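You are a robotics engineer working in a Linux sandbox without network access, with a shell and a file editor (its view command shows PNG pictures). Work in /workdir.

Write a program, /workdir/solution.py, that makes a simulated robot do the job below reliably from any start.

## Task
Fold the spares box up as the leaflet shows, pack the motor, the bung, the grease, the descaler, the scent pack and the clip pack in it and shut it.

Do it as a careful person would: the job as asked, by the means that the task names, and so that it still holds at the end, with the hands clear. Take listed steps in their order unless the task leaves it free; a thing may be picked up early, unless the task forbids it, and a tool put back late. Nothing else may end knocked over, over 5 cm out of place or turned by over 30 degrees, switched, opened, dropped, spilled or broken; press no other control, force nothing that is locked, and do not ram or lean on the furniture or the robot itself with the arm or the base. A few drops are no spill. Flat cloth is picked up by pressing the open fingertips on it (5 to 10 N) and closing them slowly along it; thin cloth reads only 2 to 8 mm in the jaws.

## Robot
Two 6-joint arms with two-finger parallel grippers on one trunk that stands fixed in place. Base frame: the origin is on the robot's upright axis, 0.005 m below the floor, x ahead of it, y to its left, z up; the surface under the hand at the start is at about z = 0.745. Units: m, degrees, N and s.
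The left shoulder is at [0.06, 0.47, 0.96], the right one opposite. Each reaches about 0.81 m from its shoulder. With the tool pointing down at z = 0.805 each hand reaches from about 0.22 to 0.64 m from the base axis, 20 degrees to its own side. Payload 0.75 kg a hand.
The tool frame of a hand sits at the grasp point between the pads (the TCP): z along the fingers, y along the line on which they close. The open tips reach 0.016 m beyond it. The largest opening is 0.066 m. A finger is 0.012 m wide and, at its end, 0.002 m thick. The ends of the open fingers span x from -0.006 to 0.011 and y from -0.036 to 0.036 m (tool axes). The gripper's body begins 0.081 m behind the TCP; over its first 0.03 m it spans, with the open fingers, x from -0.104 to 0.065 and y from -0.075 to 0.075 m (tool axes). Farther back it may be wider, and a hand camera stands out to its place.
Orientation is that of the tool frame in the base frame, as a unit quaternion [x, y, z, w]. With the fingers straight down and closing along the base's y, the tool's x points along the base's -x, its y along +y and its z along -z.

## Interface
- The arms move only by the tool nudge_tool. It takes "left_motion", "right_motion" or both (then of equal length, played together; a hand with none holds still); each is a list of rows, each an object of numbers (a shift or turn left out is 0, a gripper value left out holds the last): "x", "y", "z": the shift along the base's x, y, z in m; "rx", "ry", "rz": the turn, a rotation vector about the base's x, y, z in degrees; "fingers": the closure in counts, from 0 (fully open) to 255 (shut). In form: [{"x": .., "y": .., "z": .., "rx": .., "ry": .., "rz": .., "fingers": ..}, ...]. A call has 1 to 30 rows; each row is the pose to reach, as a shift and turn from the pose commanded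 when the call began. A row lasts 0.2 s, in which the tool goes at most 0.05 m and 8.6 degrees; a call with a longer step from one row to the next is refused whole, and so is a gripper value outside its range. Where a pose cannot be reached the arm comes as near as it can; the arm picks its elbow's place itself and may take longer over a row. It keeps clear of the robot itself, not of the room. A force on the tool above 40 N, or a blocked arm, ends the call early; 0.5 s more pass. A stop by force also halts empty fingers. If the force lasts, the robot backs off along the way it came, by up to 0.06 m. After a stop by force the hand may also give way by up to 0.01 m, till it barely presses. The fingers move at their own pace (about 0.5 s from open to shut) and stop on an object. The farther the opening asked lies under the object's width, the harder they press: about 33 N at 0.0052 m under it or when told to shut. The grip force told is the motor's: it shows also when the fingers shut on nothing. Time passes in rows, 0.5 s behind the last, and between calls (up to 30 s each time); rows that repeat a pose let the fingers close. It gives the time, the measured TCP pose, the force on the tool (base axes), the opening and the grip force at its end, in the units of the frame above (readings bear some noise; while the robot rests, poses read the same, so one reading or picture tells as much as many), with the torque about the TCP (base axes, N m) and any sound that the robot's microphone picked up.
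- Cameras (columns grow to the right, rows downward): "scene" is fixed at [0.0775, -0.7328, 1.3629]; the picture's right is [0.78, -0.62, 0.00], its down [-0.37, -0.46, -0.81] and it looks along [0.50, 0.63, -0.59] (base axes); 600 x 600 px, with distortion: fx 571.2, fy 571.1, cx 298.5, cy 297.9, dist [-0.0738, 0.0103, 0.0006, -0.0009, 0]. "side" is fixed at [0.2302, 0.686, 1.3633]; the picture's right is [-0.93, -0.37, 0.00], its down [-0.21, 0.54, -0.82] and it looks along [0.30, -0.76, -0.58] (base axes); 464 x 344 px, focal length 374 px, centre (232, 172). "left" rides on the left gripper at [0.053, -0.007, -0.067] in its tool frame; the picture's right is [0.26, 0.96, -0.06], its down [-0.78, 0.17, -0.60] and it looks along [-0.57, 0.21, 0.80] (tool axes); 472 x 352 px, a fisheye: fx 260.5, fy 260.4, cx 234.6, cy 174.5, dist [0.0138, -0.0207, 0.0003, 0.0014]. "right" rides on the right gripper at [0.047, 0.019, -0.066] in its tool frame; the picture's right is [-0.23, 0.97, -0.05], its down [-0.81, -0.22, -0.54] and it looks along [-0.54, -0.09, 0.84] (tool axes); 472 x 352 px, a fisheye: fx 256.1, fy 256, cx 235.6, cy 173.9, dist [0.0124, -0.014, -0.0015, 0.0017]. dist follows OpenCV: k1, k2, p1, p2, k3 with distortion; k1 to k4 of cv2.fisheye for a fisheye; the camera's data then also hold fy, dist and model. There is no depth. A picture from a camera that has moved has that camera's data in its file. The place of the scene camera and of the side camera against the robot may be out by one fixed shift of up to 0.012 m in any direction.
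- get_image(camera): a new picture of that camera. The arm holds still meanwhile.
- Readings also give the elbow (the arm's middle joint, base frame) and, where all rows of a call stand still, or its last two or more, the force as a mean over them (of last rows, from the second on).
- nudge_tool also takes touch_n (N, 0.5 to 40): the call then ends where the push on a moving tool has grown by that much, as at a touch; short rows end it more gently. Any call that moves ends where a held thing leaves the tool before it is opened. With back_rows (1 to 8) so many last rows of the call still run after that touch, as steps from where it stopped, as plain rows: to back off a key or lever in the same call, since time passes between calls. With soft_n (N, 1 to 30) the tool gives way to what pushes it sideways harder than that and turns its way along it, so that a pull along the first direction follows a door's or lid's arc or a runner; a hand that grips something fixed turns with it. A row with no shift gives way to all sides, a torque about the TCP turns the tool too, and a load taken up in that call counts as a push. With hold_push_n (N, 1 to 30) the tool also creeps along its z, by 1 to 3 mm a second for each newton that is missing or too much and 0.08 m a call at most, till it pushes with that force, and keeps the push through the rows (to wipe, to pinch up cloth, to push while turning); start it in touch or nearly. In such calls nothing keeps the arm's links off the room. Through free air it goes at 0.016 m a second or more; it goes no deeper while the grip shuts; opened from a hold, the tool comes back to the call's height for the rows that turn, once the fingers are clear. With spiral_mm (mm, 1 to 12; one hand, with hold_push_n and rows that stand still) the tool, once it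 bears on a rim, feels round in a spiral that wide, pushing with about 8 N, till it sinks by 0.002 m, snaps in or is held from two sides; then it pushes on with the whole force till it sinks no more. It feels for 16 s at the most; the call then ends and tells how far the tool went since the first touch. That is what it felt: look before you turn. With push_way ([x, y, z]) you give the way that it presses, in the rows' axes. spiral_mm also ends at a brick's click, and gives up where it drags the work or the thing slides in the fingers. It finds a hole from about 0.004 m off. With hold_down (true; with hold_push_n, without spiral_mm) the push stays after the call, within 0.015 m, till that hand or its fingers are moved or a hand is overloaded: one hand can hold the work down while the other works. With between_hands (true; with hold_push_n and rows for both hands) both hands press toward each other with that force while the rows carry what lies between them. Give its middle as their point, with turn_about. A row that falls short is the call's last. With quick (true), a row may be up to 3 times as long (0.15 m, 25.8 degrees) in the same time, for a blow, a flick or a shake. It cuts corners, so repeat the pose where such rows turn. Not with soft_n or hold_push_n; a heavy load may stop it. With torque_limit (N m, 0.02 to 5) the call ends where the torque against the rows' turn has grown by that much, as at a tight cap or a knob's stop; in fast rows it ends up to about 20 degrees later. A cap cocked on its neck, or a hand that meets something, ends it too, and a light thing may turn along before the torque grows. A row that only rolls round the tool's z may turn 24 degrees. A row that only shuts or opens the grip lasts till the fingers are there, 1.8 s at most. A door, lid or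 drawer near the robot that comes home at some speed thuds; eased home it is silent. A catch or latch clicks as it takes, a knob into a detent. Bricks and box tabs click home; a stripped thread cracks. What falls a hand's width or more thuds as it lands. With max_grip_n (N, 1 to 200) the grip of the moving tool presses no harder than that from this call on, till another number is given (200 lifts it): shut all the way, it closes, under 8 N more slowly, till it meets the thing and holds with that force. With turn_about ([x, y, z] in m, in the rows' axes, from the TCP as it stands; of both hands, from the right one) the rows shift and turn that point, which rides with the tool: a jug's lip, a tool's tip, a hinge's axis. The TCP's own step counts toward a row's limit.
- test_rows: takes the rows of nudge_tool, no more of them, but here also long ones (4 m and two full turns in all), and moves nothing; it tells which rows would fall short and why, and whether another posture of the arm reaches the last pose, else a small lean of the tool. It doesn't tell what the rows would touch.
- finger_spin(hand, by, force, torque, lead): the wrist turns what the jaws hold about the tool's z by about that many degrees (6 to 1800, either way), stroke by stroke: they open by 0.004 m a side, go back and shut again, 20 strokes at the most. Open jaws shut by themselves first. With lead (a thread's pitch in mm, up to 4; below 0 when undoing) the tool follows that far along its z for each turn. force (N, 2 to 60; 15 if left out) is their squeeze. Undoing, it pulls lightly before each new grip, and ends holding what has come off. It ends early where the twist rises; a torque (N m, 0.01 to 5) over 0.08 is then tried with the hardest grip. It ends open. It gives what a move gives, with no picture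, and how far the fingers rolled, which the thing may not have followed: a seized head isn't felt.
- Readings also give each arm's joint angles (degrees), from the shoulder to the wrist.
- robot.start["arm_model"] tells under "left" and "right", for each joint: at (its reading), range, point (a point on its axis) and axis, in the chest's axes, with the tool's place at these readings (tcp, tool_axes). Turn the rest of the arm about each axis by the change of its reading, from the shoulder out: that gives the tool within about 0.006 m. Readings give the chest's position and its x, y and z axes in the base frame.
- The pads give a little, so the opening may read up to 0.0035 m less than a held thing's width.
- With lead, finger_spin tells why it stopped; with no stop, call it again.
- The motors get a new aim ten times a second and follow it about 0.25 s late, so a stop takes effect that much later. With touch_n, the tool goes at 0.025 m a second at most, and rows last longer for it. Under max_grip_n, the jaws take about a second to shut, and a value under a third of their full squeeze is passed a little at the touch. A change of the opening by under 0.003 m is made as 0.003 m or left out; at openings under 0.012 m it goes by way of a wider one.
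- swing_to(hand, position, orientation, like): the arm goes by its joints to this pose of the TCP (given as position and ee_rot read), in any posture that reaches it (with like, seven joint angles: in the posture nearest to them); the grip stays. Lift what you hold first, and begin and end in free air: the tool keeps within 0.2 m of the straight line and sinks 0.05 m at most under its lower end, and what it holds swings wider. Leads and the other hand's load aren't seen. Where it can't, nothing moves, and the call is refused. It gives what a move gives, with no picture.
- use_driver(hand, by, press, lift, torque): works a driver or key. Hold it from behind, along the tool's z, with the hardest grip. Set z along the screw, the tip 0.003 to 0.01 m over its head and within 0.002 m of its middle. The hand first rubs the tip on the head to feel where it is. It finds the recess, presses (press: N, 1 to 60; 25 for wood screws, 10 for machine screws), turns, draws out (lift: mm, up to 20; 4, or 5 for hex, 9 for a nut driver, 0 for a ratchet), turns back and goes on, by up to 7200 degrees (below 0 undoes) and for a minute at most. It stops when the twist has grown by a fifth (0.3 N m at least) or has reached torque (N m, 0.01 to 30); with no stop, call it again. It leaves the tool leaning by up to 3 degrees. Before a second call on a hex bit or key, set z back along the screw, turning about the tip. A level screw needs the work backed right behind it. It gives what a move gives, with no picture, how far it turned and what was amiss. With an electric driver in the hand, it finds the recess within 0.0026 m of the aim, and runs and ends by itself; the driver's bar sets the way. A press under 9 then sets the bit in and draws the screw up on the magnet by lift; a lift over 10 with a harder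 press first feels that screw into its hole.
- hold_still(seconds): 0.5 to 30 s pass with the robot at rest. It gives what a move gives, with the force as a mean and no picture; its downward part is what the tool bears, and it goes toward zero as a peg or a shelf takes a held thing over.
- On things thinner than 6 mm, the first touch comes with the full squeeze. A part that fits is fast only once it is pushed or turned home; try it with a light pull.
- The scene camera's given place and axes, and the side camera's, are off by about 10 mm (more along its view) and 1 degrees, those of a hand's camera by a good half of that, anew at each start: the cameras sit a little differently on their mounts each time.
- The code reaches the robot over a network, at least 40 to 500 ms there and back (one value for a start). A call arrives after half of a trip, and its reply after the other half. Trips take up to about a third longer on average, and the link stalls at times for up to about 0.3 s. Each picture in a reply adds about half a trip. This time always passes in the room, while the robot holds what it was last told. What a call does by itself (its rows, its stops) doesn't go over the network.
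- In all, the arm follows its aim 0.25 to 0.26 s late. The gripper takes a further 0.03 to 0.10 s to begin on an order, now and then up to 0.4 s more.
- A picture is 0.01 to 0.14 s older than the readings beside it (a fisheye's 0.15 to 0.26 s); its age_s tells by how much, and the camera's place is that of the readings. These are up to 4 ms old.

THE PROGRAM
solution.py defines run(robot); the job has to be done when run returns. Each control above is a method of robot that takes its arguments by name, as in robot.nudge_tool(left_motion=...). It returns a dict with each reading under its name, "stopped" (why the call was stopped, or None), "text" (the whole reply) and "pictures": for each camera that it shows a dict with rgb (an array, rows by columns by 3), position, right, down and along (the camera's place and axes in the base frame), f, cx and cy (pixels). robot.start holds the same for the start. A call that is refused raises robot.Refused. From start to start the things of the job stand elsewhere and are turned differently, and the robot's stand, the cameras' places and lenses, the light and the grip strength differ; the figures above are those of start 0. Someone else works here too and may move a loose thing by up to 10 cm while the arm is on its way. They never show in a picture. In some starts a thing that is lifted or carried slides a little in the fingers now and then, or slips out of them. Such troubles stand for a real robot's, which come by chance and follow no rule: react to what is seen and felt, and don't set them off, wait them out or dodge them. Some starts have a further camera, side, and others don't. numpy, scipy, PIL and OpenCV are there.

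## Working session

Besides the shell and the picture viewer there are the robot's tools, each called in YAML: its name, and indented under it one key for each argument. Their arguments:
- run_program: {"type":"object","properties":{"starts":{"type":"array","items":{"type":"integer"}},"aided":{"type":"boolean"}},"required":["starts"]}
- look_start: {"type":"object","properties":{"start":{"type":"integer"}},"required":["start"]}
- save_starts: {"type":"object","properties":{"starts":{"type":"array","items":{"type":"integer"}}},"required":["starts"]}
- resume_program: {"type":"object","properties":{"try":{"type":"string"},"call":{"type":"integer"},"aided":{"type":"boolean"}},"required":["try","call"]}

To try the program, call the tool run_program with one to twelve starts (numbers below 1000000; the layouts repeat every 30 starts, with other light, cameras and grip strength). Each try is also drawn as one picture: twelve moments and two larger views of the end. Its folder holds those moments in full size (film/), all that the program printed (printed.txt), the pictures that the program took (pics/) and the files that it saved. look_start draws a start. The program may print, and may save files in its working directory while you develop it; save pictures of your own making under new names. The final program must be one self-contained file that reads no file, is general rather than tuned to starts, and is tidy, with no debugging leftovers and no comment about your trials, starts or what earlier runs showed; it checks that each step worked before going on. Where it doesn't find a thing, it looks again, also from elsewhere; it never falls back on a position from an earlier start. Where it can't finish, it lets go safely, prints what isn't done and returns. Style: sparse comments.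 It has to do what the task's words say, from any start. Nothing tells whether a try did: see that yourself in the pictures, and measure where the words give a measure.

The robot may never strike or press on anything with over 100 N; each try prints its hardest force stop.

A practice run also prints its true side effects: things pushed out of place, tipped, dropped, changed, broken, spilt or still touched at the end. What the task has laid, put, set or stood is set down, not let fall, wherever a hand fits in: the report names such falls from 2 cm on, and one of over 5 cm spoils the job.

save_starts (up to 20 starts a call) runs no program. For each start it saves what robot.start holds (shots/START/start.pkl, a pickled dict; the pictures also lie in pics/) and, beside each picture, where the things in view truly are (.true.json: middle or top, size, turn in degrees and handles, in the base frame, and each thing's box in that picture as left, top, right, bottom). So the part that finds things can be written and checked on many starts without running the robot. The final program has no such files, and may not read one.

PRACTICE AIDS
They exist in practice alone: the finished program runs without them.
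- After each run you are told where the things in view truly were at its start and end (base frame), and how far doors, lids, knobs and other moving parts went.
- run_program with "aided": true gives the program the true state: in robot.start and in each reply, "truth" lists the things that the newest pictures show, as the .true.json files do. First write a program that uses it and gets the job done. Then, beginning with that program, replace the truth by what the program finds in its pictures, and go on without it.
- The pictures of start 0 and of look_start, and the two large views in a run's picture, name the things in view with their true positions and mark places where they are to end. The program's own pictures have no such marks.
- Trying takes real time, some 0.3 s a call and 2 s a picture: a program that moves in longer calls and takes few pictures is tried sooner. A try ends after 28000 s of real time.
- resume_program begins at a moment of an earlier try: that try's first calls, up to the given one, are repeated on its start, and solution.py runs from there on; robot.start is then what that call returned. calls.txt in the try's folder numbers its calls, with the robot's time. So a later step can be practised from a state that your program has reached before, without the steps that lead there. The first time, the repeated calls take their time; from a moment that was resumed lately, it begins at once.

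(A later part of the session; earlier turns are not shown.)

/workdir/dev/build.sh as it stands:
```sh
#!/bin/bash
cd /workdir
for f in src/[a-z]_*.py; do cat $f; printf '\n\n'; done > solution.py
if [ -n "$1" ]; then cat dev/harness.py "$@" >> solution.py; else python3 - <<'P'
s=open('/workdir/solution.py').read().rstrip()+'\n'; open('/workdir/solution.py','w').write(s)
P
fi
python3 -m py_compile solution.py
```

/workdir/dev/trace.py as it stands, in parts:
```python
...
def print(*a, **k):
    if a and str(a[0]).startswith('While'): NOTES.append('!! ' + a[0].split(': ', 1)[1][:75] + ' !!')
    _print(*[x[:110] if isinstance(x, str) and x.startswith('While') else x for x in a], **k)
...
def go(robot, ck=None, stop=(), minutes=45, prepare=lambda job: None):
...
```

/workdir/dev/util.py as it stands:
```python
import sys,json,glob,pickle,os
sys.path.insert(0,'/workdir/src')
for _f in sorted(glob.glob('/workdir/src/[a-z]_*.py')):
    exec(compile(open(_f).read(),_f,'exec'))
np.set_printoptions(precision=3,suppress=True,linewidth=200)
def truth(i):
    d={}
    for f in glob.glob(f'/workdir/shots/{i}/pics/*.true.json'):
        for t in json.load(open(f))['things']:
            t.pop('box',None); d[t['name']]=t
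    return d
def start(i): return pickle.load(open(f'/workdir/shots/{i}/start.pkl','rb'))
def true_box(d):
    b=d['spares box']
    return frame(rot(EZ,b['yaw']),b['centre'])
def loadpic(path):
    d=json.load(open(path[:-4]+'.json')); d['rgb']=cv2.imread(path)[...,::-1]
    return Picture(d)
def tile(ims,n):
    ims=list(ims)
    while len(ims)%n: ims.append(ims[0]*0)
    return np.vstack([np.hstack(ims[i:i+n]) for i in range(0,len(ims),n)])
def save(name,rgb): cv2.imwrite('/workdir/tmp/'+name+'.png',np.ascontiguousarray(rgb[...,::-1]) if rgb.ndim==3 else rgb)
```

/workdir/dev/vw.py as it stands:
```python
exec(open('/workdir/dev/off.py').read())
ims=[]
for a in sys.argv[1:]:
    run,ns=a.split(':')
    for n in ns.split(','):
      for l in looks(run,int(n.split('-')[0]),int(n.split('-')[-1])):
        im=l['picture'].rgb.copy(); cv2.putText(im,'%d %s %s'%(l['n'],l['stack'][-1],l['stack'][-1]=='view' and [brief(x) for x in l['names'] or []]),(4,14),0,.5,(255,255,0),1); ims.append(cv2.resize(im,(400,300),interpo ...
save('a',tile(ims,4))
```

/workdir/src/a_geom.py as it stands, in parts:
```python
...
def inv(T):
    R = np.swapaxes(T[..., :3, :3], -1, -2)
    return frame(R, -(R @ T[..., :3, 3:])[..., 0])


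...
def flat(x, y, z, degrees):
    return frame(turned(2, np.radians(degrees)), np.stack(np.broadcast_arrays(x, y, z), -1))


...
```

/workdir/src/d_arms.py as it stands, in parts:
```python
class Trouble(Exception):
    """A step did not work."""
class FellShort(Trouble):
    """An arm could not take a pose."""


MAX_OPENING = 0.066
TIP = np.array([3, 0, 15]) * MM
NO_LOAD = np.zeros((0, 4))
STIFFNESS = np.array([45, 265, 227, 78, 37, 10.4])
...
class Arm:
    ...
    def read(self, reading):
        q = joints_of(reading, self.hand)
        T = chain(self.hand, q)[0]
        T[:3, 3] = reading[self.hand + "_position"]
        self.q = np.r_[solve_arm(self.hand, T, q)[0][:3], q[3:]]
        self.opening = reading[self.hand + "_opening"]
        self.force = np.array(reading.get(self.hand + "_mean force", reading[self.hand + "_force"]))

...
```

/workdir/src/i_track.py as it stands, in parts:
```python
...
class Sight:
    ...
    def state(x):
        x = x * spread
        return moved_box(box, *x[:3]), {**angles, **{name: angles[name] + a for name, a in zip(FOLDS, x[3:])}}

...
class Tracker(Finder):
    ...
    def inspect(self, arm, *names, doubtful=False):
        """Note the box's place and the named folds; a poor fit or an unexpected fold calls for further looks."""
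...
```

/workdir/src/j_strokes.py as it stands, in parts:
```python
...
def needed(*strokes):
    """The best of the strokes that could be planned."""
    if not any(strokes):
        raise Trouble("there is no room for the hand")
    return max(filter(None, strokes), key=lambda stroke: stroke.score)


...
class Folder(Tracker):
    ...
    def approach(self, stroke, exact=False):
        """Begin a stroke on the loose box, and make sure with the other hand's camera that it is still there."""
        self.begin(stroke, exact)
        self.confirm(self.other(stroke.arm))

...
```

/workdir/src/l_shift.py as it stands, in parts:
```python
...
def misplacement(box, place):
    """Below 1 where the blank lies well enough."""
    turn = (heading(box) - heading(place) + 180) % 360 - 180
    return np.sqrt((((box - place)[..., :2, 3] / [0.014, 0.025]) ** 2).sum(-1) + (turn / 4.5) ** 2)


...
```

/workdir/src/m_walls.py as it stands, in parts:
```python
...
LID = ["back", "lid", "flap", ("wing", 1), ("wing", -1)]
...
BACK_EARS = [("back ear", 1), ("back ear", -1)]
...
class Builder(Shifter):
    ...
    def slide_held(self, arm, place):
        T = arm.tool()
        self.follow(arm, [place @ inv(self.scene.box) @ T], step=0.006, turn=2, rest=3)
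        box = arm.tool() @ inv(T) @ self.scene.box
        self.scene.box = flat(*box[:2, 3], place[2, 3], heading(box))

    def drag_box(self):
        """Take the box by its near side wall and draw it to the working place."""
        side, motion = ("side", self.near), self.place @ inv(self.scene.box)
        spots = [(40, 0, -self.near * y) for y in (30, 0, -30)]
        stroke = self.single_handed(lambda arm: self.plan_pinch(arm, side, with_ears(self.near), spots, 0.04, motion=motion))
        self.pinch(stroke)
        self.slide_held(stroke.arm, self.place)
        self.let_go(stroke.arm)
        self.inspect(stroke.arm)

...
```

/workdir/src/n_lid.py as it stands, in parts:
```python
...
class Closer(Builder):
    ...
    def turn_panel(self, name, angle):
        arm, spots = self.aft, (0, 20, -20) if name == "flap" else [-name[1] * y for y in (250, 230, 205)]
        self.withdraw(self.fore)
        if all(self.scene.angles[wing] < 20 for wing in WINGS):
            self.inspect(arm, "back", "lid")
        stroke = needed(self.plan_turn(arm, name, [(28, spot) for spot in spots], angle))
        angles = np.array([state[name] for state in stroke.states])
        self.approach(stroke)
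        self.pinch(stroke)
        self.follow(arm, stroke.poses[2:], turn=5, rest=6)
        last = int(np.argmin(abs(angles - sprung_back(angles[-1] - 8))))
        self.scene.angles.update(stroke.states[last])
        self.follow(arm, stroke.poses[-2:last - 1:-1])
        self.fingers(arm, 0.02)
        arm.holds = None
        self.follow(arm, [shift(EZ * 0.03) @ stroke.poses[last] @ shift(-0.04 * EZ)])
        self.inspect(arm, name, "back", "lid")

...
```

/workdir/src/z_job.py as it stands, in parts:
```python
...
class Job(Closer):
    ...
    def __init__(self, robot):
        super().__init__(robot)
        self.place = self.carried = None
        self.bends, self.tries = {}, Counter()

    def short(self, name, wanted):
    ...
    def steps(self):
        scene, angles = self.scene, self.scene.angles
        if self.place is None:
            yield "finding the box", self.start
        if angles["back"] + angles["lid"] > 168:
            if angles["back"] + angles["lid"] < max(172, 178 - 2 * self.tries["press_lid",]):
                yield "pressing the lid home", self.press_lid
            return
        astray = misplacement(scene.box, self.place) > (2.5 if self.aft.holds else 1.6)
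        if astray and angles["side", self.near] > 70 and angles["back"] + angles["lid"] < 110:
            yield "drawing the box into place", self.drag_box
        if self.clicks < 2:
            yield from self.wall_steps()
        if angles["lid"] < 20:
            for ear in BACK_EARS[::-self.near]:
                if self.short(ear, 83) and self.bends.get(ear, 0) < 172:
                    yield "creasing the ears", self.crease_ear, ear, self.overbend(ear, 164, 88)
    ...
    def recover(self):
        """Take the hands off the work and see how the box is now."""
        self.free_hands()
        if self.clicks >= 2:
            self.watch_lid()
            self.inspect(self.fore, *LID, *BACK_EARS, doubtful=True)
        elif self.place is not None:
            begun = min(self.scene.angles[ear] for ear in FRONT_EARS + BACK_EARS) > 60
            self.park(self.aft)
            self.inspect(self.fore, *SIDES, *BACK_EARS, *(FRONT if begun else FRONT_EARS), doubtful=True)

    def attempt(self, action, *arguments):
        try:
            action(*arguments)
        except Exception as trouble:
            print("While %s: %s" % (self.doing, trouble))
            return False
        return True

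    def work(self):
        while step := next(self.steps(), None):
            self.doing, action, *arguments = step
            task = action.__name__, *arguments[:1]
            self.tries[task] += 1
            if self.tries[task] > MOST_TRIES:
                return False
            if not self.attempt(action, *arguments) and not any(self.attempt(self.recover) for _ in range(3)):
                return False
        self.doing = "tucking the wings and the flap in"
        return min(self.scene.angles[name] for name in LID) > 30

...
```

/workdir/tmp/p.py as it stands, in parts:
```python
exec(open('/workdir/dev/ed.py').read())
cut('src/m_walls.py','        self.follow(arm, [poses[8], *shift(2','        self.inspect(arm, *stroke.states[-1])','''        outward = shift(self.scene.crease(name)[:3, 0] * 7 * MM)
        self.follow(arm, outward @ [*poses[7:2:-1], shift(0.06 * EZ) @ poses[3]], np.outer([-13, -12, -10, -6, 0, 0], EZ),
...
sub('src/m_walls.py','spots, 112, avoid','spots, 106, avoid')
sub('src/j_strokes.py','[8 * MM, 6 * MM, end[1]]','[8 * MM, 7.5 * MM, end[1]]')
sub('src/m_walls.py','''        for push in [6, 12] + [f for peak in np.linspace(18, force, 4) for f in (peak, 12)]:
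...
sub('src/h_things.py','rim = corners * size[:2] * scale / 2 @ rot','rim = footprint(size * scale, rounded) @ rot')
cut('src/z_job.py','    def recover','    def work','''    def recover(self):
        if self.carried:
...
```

```bash
cd /workdir && python3 - <<'P'
def sub(p,a,b):
    s=open(p).read(); assert s.count(a)==1,(p,a); open(p,'w').write(s.replace(a,b))
sub('src/d_arms.py','''    """An arm could not take a pose."""
''','''    """An arm could not take a pose."""


class NoRoom(Trouble):
    """No stroke could be planned."""
''')
sub('src/j_strokes.py','raise Trouble("there is no room','raise NoRoom("there is no room')
sub('src/m_walls.py','''        """Take the box by its near side wall and draw it to the working place."""
        side, motion = ("side", self.near), self.place @ inv(self.scene.box)
''','''        """Take the box by its near side wall and draw it to the working place, or a little off it if it lies there."""
        place = self.place
        if misplacement(self.scene.box, place) < 0.5:
            place = place @ flat(*self.random.uniform(-1, 1, 4) * [0.012, 0.015, 0, 4])
        side, motion = ("side", self.near), place @ inv(self.scene.box)
''')
sub('src/m_walls.py','self.slide_held(stroke.arm, self.place)','self.slide_held(stroke.arm, place)')
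sub('src/z_job.py','''        self.bends, self.tries = {}, Counter()
''','''        self.bends, self.tries, self.cramped = {}, Counter(), 0
''')
sub('src/z_job.py','astray = misplacement(scene.box, self.place) >','astray = self.cramped % 3 == 2 or misplacement(scene.box, self.place) >')
sub('src/z_job.py','''            print("While %s: %s" % (self.doing, trouble))
''','''            print("While %s: %s" % (self.doing, trouble))
            self.cramped += isinstance(trouble, NoRoom)
''')
sub('src/z_job.py','''            if not self.attempt(action, *arguments) and not any(self.attempt(self.recover) for _ in range(3)):
''','''            if self.attempt(action, *arguments):
                self.cramped = 0
            elif not any(self.attempt(self.recover) for _ in range(3)):
''')
P
cat > dev/x2.py <<'P'
def experiment(robot):
    go(robot, '095_start115/ck_1008.pkl', minutes=40, prepare=lambda job: setattr(job, 'cramped', 0))
P
dev/build.sh dev/trace.py dev/x2.py; grep -n "def hold_side" -A26 src/*.py | cut -d- -f3-; grep -n "def on_inner_wall" -A8 src/*.py | cut -d- -f3-
```

```text
src/m_walls.py:186:    def hold_side(self, side, angle):
        """The hand at the lid's end holds the box by a side wall, at that angle."""
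        arm = self.aft
        if arm.holds != side:
            self.withdraw(self.fore)
            self.let_go(arm)
            spots = [(40, 0, -side[1] * y) for y in (0, 20, 35)]
            self.grasp = needed(self.plan_pinch(arm, side, with_ears(side[1]), spots, 0.04, needed(self.plan_roll(46)).balls))
            self.approach(self.grasp)
            self.pinch(self.grasp)
        H = self.scene.crease(side)
        self.follow(arm, [hinge(H[:3, 3], H[:3, 2], angle - 90) @ self.grasp.poses[2]], -4 * EZ, step=0.003)
        self.scene.angles[side] = min(angle, 89)

    def raise_front(self):
        self.hold_side(("side", self.near), 88)
        panels, radius = (FRONT, 90) if self.scene.angles["rim"] + self.scene.angles["inner"] < 20 else (FRONT[:2], 42)
        self.tip_and_sweep(self.aft, ("side", -self.near), "front", panels, [(radius, -self.near * x) for x in (50, 15, -20)], 91)

    def astride(self, tip, tilt, opening, way):
        """The hand over the front wall with its inner fingertip at a point in the frame of that wall's crease."""
        along, across = rot(EZ, -90 - tilt)[:, 0], rot(EZ, 180 - tilt)[:, 0]
        place = tip - across * opening / 2 - along * 16 * MM + EZ * self.near * 10 * MM
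        return self.scene.crease("front") @ frame(aim(along, way * EZ), place)

    def plan_roll(self, start, avoid=None):
        """The inner finger draws the wall up, or the outer one if the wall is already hooked over."""
src/m_walls.py:18:def on_inner_wall(front, rim, inner):
    """The spot of the inner wall that the finger pushes, in the frame of the front wall's crease."""
    return (rot(EZ, front) @ [51, 0, 0] + rot(EZ, front + rim) @ [6.6, 0, 0]
            + rot(EZ, front + rim + inner) @ [36, -HALF_CARD - 2 * (rim + inner < 100), 0]) * MM


class Builder(Shifter):
    """Folds the walls up and locks the front one."""
```

resume_program:
  try: "095_start115"
  call: 1008

```text
start 115: the program ran to its end; ended at 3380 s after 212 calls; force stops 0; side effects: none; picture: runs/096_start115/film.png
truly, at the start (base frame, m): spares box middle [0.455, 0.069, 0.738], turned 52.0 degrees; motor middle [0.262, 0.44, 0.751], turned 167.0 degrees; spares box inside top [0.454, 0.07, 0.739], turned 52.0 degrees; bung middle [0.44, -0.232, 0.747], turned 78.0 degrees; grease middle [0.742, -0.339, 0.748], turned 161.0 degrees; descaler middle [0.574, -0.341, 0.747], turned 121.0 degrees; scent pack middle [0.466, 0.423, 0.75], turned -132.0 degrees; clip pack middle [0.546, 0.314, 0.745], turned -85.0 degrees; spares box lid middle [0.291, 0.199, 0.738], turned to -0.0 degrees (shut 90.0, open 0.0); spares box right lid wing middle [0.354, 0.284, 0.738], turned to 0.0 degrees (shut 90.0, open 0.0); spares box back wall middle [0.371, 0.135, 0.738], turned to -0.0 degrees (shut 90.0, open 0.0); spares box right back ear middle [0.444, 0.227, 0.738], turned to 0.0 degrees (shut 90.0, open 0.0); spares box lid flap middle [0.214, 0.259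, 0.738], turned to 0.0 degrees (shut 90.0, open 0.0); spares box left side middle [0.382, -0.023, 0.738], turned to 0.0 degrees (shut 90.0, open 0.0); spares box left lid wing middle [0.222, 0.117, 0.738], turned to 0.0 degrees (shut 90.0, open 0.0); spares box left front ear middle [0.467, -0.09, 0.738], turned to -0.0 degrees (shut 90.0, open 0.0)
truly, at the end (base frame, m): spares box middle [0.401, -0.002, 0.738], turned 1.0 degrees; motor middle [0.404, 0.045, 0.754], turned -11.0 degrees; spares box inside top [0.401, 0.0, 0.739], turned 1.0 degrees; bung middle [0.456, 0.028, 0.75], turned 46.0 degrees; grease middle [0.35, 0.021, 0.751], turned 143.0 degrees; scent pack middle [0.458, -0.024, 0.753], turned -88.0 degrees; clip pack middle [0.355, -0.03, 0.748], turned -89.0 degrees; spares box wall top middle [0.403, -0.08, 0.789], turned to 82.6 degrees (shut 90.0, open 0.0); spares box left front ear middle [0.341, -0.081, 0.763], turned to 89.6 degrees (shut 90.0, open 0.0); spares box front wall middle [0.403, -0.084, 0.763], turned to 89.5 degrees (shut 90.0, open 0.0); spares box inner wall middle [0.403, -0.077, 0.765], turned to 96.5 degrees (shut 90.0, open 0.0); spares box lid flap middle [0.403, -0.072, 0.769], turned to 87.8 degrees (shut 90.0, open 0.0); spares box left back ear middle [0.337, 0.075, 0.763], turned to 89.6 degrees (shut 90.0, open 0.0); spares box back wall middle [0.4, 0.081, 0.763], turned to 87.5 degrees (shut 90.0, open 0.0); spares box right front ear middle [0.465, -0.079, 0.764], turned to 89.6 degrees (shut 90.0, open 0.0); spares box right back ear middle [0.463, 0.078, 0.764], turned to 89.6 degrees (shut 90.0, open 0.0)
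truly, parts that move: spares box lid turns from 90 (shut) to 0 (open) degrees: -0 at the start, -1.8 to 92 on the way, 91.8 at the end; spares box right lid wing turns from 90 (shut) to 0 (open) degrees: 0 at the start, 0 to 160.3 on the way, 91.7 at the end; spares box back wall turns from 90 (shut) to 0 (open) degrees: -0 at the start, -0.3 to 90.5 on the way, 87.5 at the end; spares box right back ear turns from 90 (shut) to 0 (open) degrees: 0 at the start, -12.6 to 166.2 on the way, 89.6 at the end; spares box lid flap turns from 90 (shut) to 0 (open) degrees: 0 at the start, 0 to 134.5 on the way, 87.8 at the end; spares box left side turns from 90 (shut) to 0 (open) degrees: 0 at the start, 0 to 146.5 on the way, 90.2 at the end; spares box left lid wing turns from 90 (shut) to 0 (open) degrees: 0 at the start, -1.3 to 160.5 on the way, 91.9 at the end; spares box left front ear turns from 90 (shut) to 0 (open) degrees: -0 at the start, -27.9 to 153.4 on the way, 89.6 at the end
While turning the wings up: there is no room for the hand
#1008 turn_panel W- 125 !! there is no room for the hand !! [384 10 2] front=90 rim=90 inner=90 back=35 lid=-5 S-=90 FE-=89 BE-=92 S+=89 FE+=89 BE+=90 W+=58
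#1008 recover  [380 11 2] flap=49 W-=4
While turning the wings up: there is no room for the hand
#1014 turn_panel W- 125 !! there is no room for the hand !! [380 11 2]
#1015 recover  [380 11 2]
#1020 drag_box  L-0.0 [397 0 0]
While turning the wings up: there is no room for the hand
#1031 turn_panel W- 125 !! there is no room for the hand !! [397 0 0]
#1031 recover  [396 -0 1] W-=2
While turning the wings up: there is no room for the hand
#1037 turn_panel W- 125 !! there is no room for the hand !! [396 -0 1]
#1038 recover  [396 -0 1] flap=41
#1043 drag_box  L-0.3 [396 6 -2]
While turning the wings up: there is no room for the hand
#1055 turn_panel W- 125 !! there is no room for the hand !! [396 6 -2]
#1055 recover  [396 5 -2] back=32 lid=-2 flap=51
While turning the wings up: there is no room for the hand
#1062 turn_panel W- 125 !! there is no room for the hand !! [396 5 -2]
#1064 recover  [397 5 -2]
#1069 drag_box  L-0.3 f0.86 [401 2 0]
While turning the wings up: there is no room for the hand
#1082 turn_panel W- 125 !! there is no room for the hand !! [401 2 0]
#1082 recover  [400 1 0] lid=-6 flap=43
While turning the wings up: there is no room for the hand
#1089 turn_panel W- 125 !! there is no room for the hand !! [400 1 0]
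#1090 recover  [400 1 0] flap=50
#1095 drag_box  L-0.3 [398 -8 2]
While turning the wings up: there is no room for the hand
#1107 turn_panel W- 125 !! there is no room for the hand !! [398 -8 2]
#1107 recover  [398 -9 2] lid=-1 W-=-3
While turning the wings up: there is no room for the hand
#1114 turn_panel W- 125 !! there is no room for the hand !! [398 -9 2]
#1116 recover  [398 -9 3] flap=-1
#1121 drag_box  R-0.3 [400 -1 -0]
#1131 turn_panel W- 125 L-1.8 f0.84 [403 1 -0] W-=54
#1142 turn_panel flap 135 L-0.2 [404 1 -0] back=17 flap=68
#1153 crimp W+ 165 L-0.2 [404 -0 0] back=1 W+=92
#1165 crimp W- 165 L-0.0 [405 -1 0] W-=92
#1178 lift_lid  L-1.3 [406 -0 0] back=12
#1190 shut_lid  L-0.3 [403 -5 1] back=88 lid=92 flap=80 W-=81 W+=64
DONE
end call 1220 sim 3380.3
real time 1185
```

```bash
cd /workdir && python3 dev/vw.py 096_start115:1009-1014,1116-1121 && sed -n '/^def read_box/,$p' src/i_track.py; grep -n "def watch_lid" -A16 src/n_lid.py
```

```text
def read_box(sights, box, expected, names, span):
    """The best fit, whether the box has moved or not, and whether the named folds have stayed or sprung back."""
    fits = []
    for share in (1, 0.65, 0.3, 0) if names else (1,):
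        guess = {**expected, **{name: share * expected[name] for name in names}}
        for place in [box] * (share > 0.5) + [find_place(sights, box, guess, span)]:
            fit = fit_box(sights, place, find_folds(sights, place, guess, expected, names), names)
            fits.append((sum(s.rate(*fit[:2]) for s in sights) - surprise(fit[1], expected), fit))
    return max(fits, key=lambda f: f[0])[1]


class Tracker(Finder):
    """Follows the box's place and folds in the hand cameras."""

    def view_box(self, arm, names, taken):
        """A sight of the whole box that runs along the named panels and is unlike those already taken."""
        scene, named = self.scene, [k for k, name in enumerate(PANELS) if name in names or not names]
        frames = posed(scene.box, scene.angles)
        points = line_points(frames)
        wanted = [part[np.linspace(0, len(part) - 1, 40, dtype=int)] for part in (points[LINE_CUT], points[np.isin(LINE_PANELS, named)])]
        target = 0.6 * wanted[1].mean(0) + 0.4 * scene.box[:3, 3]

        def merit(ways):
            slant = bool(names) * ((ways @ frames[named, :3, 2].T) ** 2).mean(1)
            return -5 * ways[:, 2] - 4 * slant - sum(20 * np.maximum(ways @ unit(target - s.eye), 0.85) for s in taken)

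        return Sight(self.develop(self.view(arm, target, 0.24 + 0.02 * len(taken), merit, np.vstack(wanted))), scene)

    def inspect(self, arm, *names, doubtful=False):
        """Note the box's place and the named folds; a poor fit or an unexpected fold calls for further looks."""
        scene, sights = self.scene, []
        for enough in (0.88, 0.8, 0.65):
            sights.append(self.view_box(arm, names, sights))
            box, angles, found = read_box(sights, scene.box, scene.angles, names, WIDE_SEARCH if doubtful else 0.04)
            doubtful |= found <= enough or any(abs(angles[name] - scene.angles[name]) > 18 for name in names)
            if found > enough and len(sights) > doubtful:
                scene.box = box
                return scene.angles.update(angles)
        raise Trouble("the box was not made out")

    def glance(self, arm, *names):
        """The box's place and folds as they seem from where the hand is."""
        scene = self.scene
        box, angles, found = read_box([Sight(self.develop(self.look(arm)), scene)], scene.box, scene.angles, names, WIDE_SEARCH)
        return (box, angles) if found > 0.7 else (scene.box, scene.angles)

    def confirm(self, arm):
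        box = self.glance(arm)[0]
        if apart(box, self.scene.box)[0] > 0.01:
            self.scene.box = box
            raise Trouble("the box is not where it was")
120:    def watch_lid(self):
121-        """See from afar whether the lid has sprung up, before a hand goes over the box."""
122-        self.park(self.aft)
123-        self.park(self.fore)
124-        (box, seen), angles = self.glance(self.aft, "back", "lid", "flap"), self.scene.angles
125-        if abs(seen["back"] + seen["lid"] - angles["back"] - angles["lid"]) > 20:
126-            self.scene.box = box
127-            angles.update(back=seen["back"], lid=seen["lid"], flap=seen["flap"])
128-
129-    def shut_lid(self):
130-        fore, aft, ahead = self.fore, self.aft, self.scene.box[:3, 1]
131-        self.withdraw(fore)
132-        low = needed(self.plan_lowering(aft))
133-        self.approach(low)
134-        tuck = needed(self.plan_tuck(fore))
135-        backstop = placed(tuck.poses[0, :3, :3], tuck.tip, apply(self.scene.box, [0, -0.086, 0.035]))
136-        self.travel(fore, shift(-ahead * 0.03) @ backstop, 0, near=tuck.route[0])
```

View /workdir/tmp/a.png

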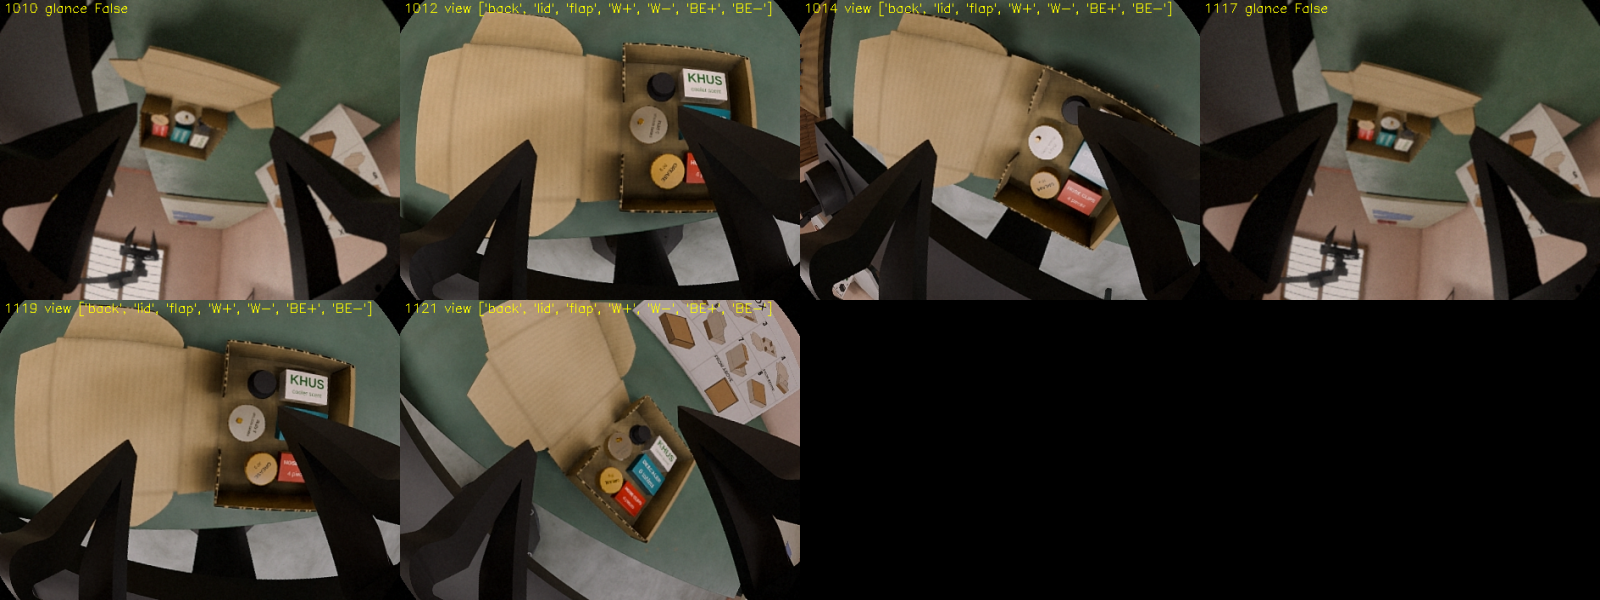

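```bash
cd /workdir && python3 - <<'P'
def sub(p,a,b):
    s=open(p).read()
    if b in s: print('already',p); return
    assert s.count(a)==1,(p,a); open(p,'w').write(s.replace(a,b))
sub('src/n_lid.py','''        angles = np.array([state[name] for state in stroke.states])
        self.approach(stroke)
''','''        angles = np.array([state[name] for state in stroke.states])
        self.approach(stroke)
        self.bends[name] = angles[-1]
''')
sub('src/z_job.py','''            self.inspect(self.fore, *LID, *BACK_EARS, doubtful=True)
''','''            self.inspect(self.fore, "back", "lid", *(name for name in LID if name in self.bends), *BACK_EARS, doubtful=True)
''')
P
grep -n "bends" src/*.py | cut -c1-170; dev/build.sh dev/trace.py dev/x2.py; cat dev/x2.py
```

```text
src/j_strokes.py:306:        self.bends[stroke.name] = angles[-1]
src/m_walls.py:97:        self.bends[name] = stroke.states[-1][name]
src/m_walls.py:98:        self.scene.angles.update({**stroke.states[-1], name: sprung_back(self.bends[name])})
src/m_walls.py:166:        self.bends[ear], self.scene.angles[ear] = angle, sprung_back(angle)
src/n_lid.py:39:        self.bends[name] = angles[-1]
src/z_job.py:10:        self.bends, self.tries, self.cramped = {}, Counter(), 0
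src/z_job.py:20:        return np.clip(self.bends.get(name, 0) + more, first, 172)
src/z_job.py:36:            if self.short(("side", s), 82 if s == self.near else 79) and ("front ear", s) not in self.bends:
src/z_job.py:64:                if self.short(ear, 83) and self.bends.get(ear, 0) < 172:
src/z_job.py:103:            self.inspect(self.fore, "back", "lid", *(name for name in LID if name in self.bends), *BACK_EARS, doubtful=True)
def experiment(robot):
    go(robot, '095_start115/ck_1008.pkl', minutes=40, prepare=lambda job: setattr(job, 'cramped', 0))
```

resume_program:
  try: "095_start115"
  call: 1008

```text
start 115: the program ran to its end; ended at 2820 s after 113 calls; force stops 0; side effects: none; picture: runs/097_start115/film.png
truly, at the start (base frame, m): spares box middle [0.455, 0.069, 0.738], turned 52.0 degrees; motor middle [0.262, 0.44, 0.751], turned 167.0 degrees; spares box inside top [0.454, 0.07, 0.739], turned 52.0 degrees; bung middle [0.44, -0.232, 0.747], turned 78.0 degrees; grease middle [0.742, -0.339, 0.748], turned 161.0 degrees; descaler middle [0.574, -0.341, 0.747], turned 121.0 degrees; scent pack middle [0.466, 0.423, 0.75], turned -132.0 degrees; clip pack middle [0.546, 0.314, 0.745], turned -85.0 degrees; spares box lid middle [0.291, 0.199, 0.738], turned to -0.0 degrees (shut 90.0, open 0.0); spares box right lid wing middle [0.354, 0.284, 0.738], turned to 0.0 degrees (shut 90.0, open 0.0); spares box back wall middle [0.371, 0.135, 0.738], turned to -0.0 degrees (shut 90.0, open 0.0); spares box right back ear middle [0.444, 0.227, 0.738], turned to 0.0 degrees (shut 90.0, open 0.0); spares box lid flap middle [0.214, 0.259, 0.738], turned to 0.0 degrees (shut 90.0, open 0.0); spares box left side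 middle [0.382, -0.023, 0.738], turned to 0.0 degrees (shut 90.0, open 0.0); spares box left lid wing middle [0.222, 0.117, 0.738], turned to 0.0 degrees (shut 90.0, open 0.0); spares box left front ear middle [0.467, -0.09, 0.738], turned to -0.0 degrees (shut 90.0, open 0.0)
truly, at the end (base frame, m): spares box middle [0.398, -0.001, 0.738], turned 2.0 degrees; motor middle [0.4, 0.048, 0.754], turned -10.0 degrees; spares box inside top [0.398, 0.001, 0.739], turned 2.0 degrees; bung middle [0.452, 0.031, 0.75], turned 47.0 degrees; grease middle [0.346, 0.022, 0.751], turned 144.0 degrees; descaler middle [0.405, -0.026, 0.75], turned -90.0 degrees; scent pack middle [0.454, -0.022, 0.753], turned -88.0 degrees; clip pack middle [0.351, -0.029, 0.748], turned -88.0 degrees; spares box wall top middle [0.4, -0.079, 0.789], turned to 82.6 degrees (shut 90.0, open 0.0); spares box front wall middle [0.4, -0.083, 0.763], turned to 89.5 degrees (shut 90.0, open 0.0); spares box back wall middle [0.395, 0.082, 0.763], turned to 87.5 degrees (shut 90.0, open 0.0); spares box inner wall middle [0.4, -0.076, 0.765], turned to 96.5 degrees (shut 90.0, open 0.0); spares box lid flap middle [0.4, -0.071, 0.77], turned to 87.9 degrees (shut 90.0, open 0.0); spares box left back ear middle [0.332, 0.075, 0.764], turned to 89.4 degrees (shut 90.0, open 0.0); spares box right back ear middle [0.458, 0.08, 0.764], turned to 89.4 degrees (shut 90.0, open 0.0); spares box lid middle [0.397, 0.006, 0.79], turned to 91.7 degrees (shut 90.0, open 0.0)
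truly, parts that move: spares box lid turns from 90 (shut) to 0 (open) degrees: -0 at the start, -2.2 to 91.8 on the way, 91.7 at the end; spares box right lid wing turns from 90 (shut) to 0 (open) degrees: 0 at the start, 0 to 159.7 on the way, 91.3 at the end; spares box back wall turns from 90 (shut) to 0 (open) degrees: -0 at the start, -0 to 90.5 on the way, 87.5 at the end; spares box right back ear turns from 90 (shut) to 0 (open) degrees: 0 at the start, 0 to 90.1 on the way, 89.4 at the end; spares box lid flap turns from 90 (shut) to 0 (open) degrees: 0 at the start, 0 to 134.3 on the way, 87.9 at the end; spares box left side turns from 90 (shut) to 0 (open) degrees: 0 at the start, 0 to 89.5 on the way, 89.5 at the end; spares box left lid wing turns from 90 (shut) to 0 (open) degrees: 0 at the start, 0 to 158.7 on the way, 91 at the end; spares box left front ear turns from 90 (shut) to 0 (open) degrees: -0 at the start, -0 to -0 on the way, -0 at the end
While turning the wings up: there is no room for the hand
#1008 turn_panel W- 125 !! there is no room for the hand !! [384 10 2] front=90 rim=90 inner=90 back=35 lid=-5 S-=90 FE-=89 BE-=92 S+=89 FE+=89 BE+=90 W+=58
#1008 recover  [381 11 2] back=32 lid=-0
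While turning the wings up: there is no room for the hand
#1014 turn_panel W- 125 !! there is no room for the hand !! [381 11 2]
#1015 recover  [380 11 2]
#1020 drag_box  L-0.0 [397 2 1]
#1031 turn_panel W- 125 L-2.1 f0.84 [398 2 1] W-=53
#1042 turn_panel flap 135 L-0.2 [400 2 1] back=17 flap=68
#1053 crimp W+ 165 L-0.2 [400 -0 2] back=0 W+=91
#1065 crimp W- 165 L-0.0 [401 -2 1] W-=92
#1078 lift_lid  L-1.3 [401 -2 1] back=12
#1090 shut_lid  L-0.3 [399 -4 1] back=87 lid=92 flap=80 W-=80 W+=63
DONE
end call 1121 sim 2820.1
real time 478
```

```bash
cd /workdir && rm -rf src_old11 && cp -r src src_old11 && dev/build.sh && md5sum solution.py && wc -l solution.py && grep -c -i "trace\|debug\|pickle\|truth\|imwrite\|open(" solution.py; ls -d runs/* | tail -3; timeout 300 python3 dev/dry.py 21 21:400,0,180 | cut -c1-300
```

```text
c615d6391bf94a6d117eb96cf74cbbe4  solution.py
2835 solution.py
0
runs/095_start141
runs/096_start115
runs/097_start115
== 21 x420/400 miss 1: packscentpack R-2.6; | 16 s cpu, 1364 s sim
== 21:400,0,180 x400/400 miss 0: | 13 s cpu, 1220 s sim
```

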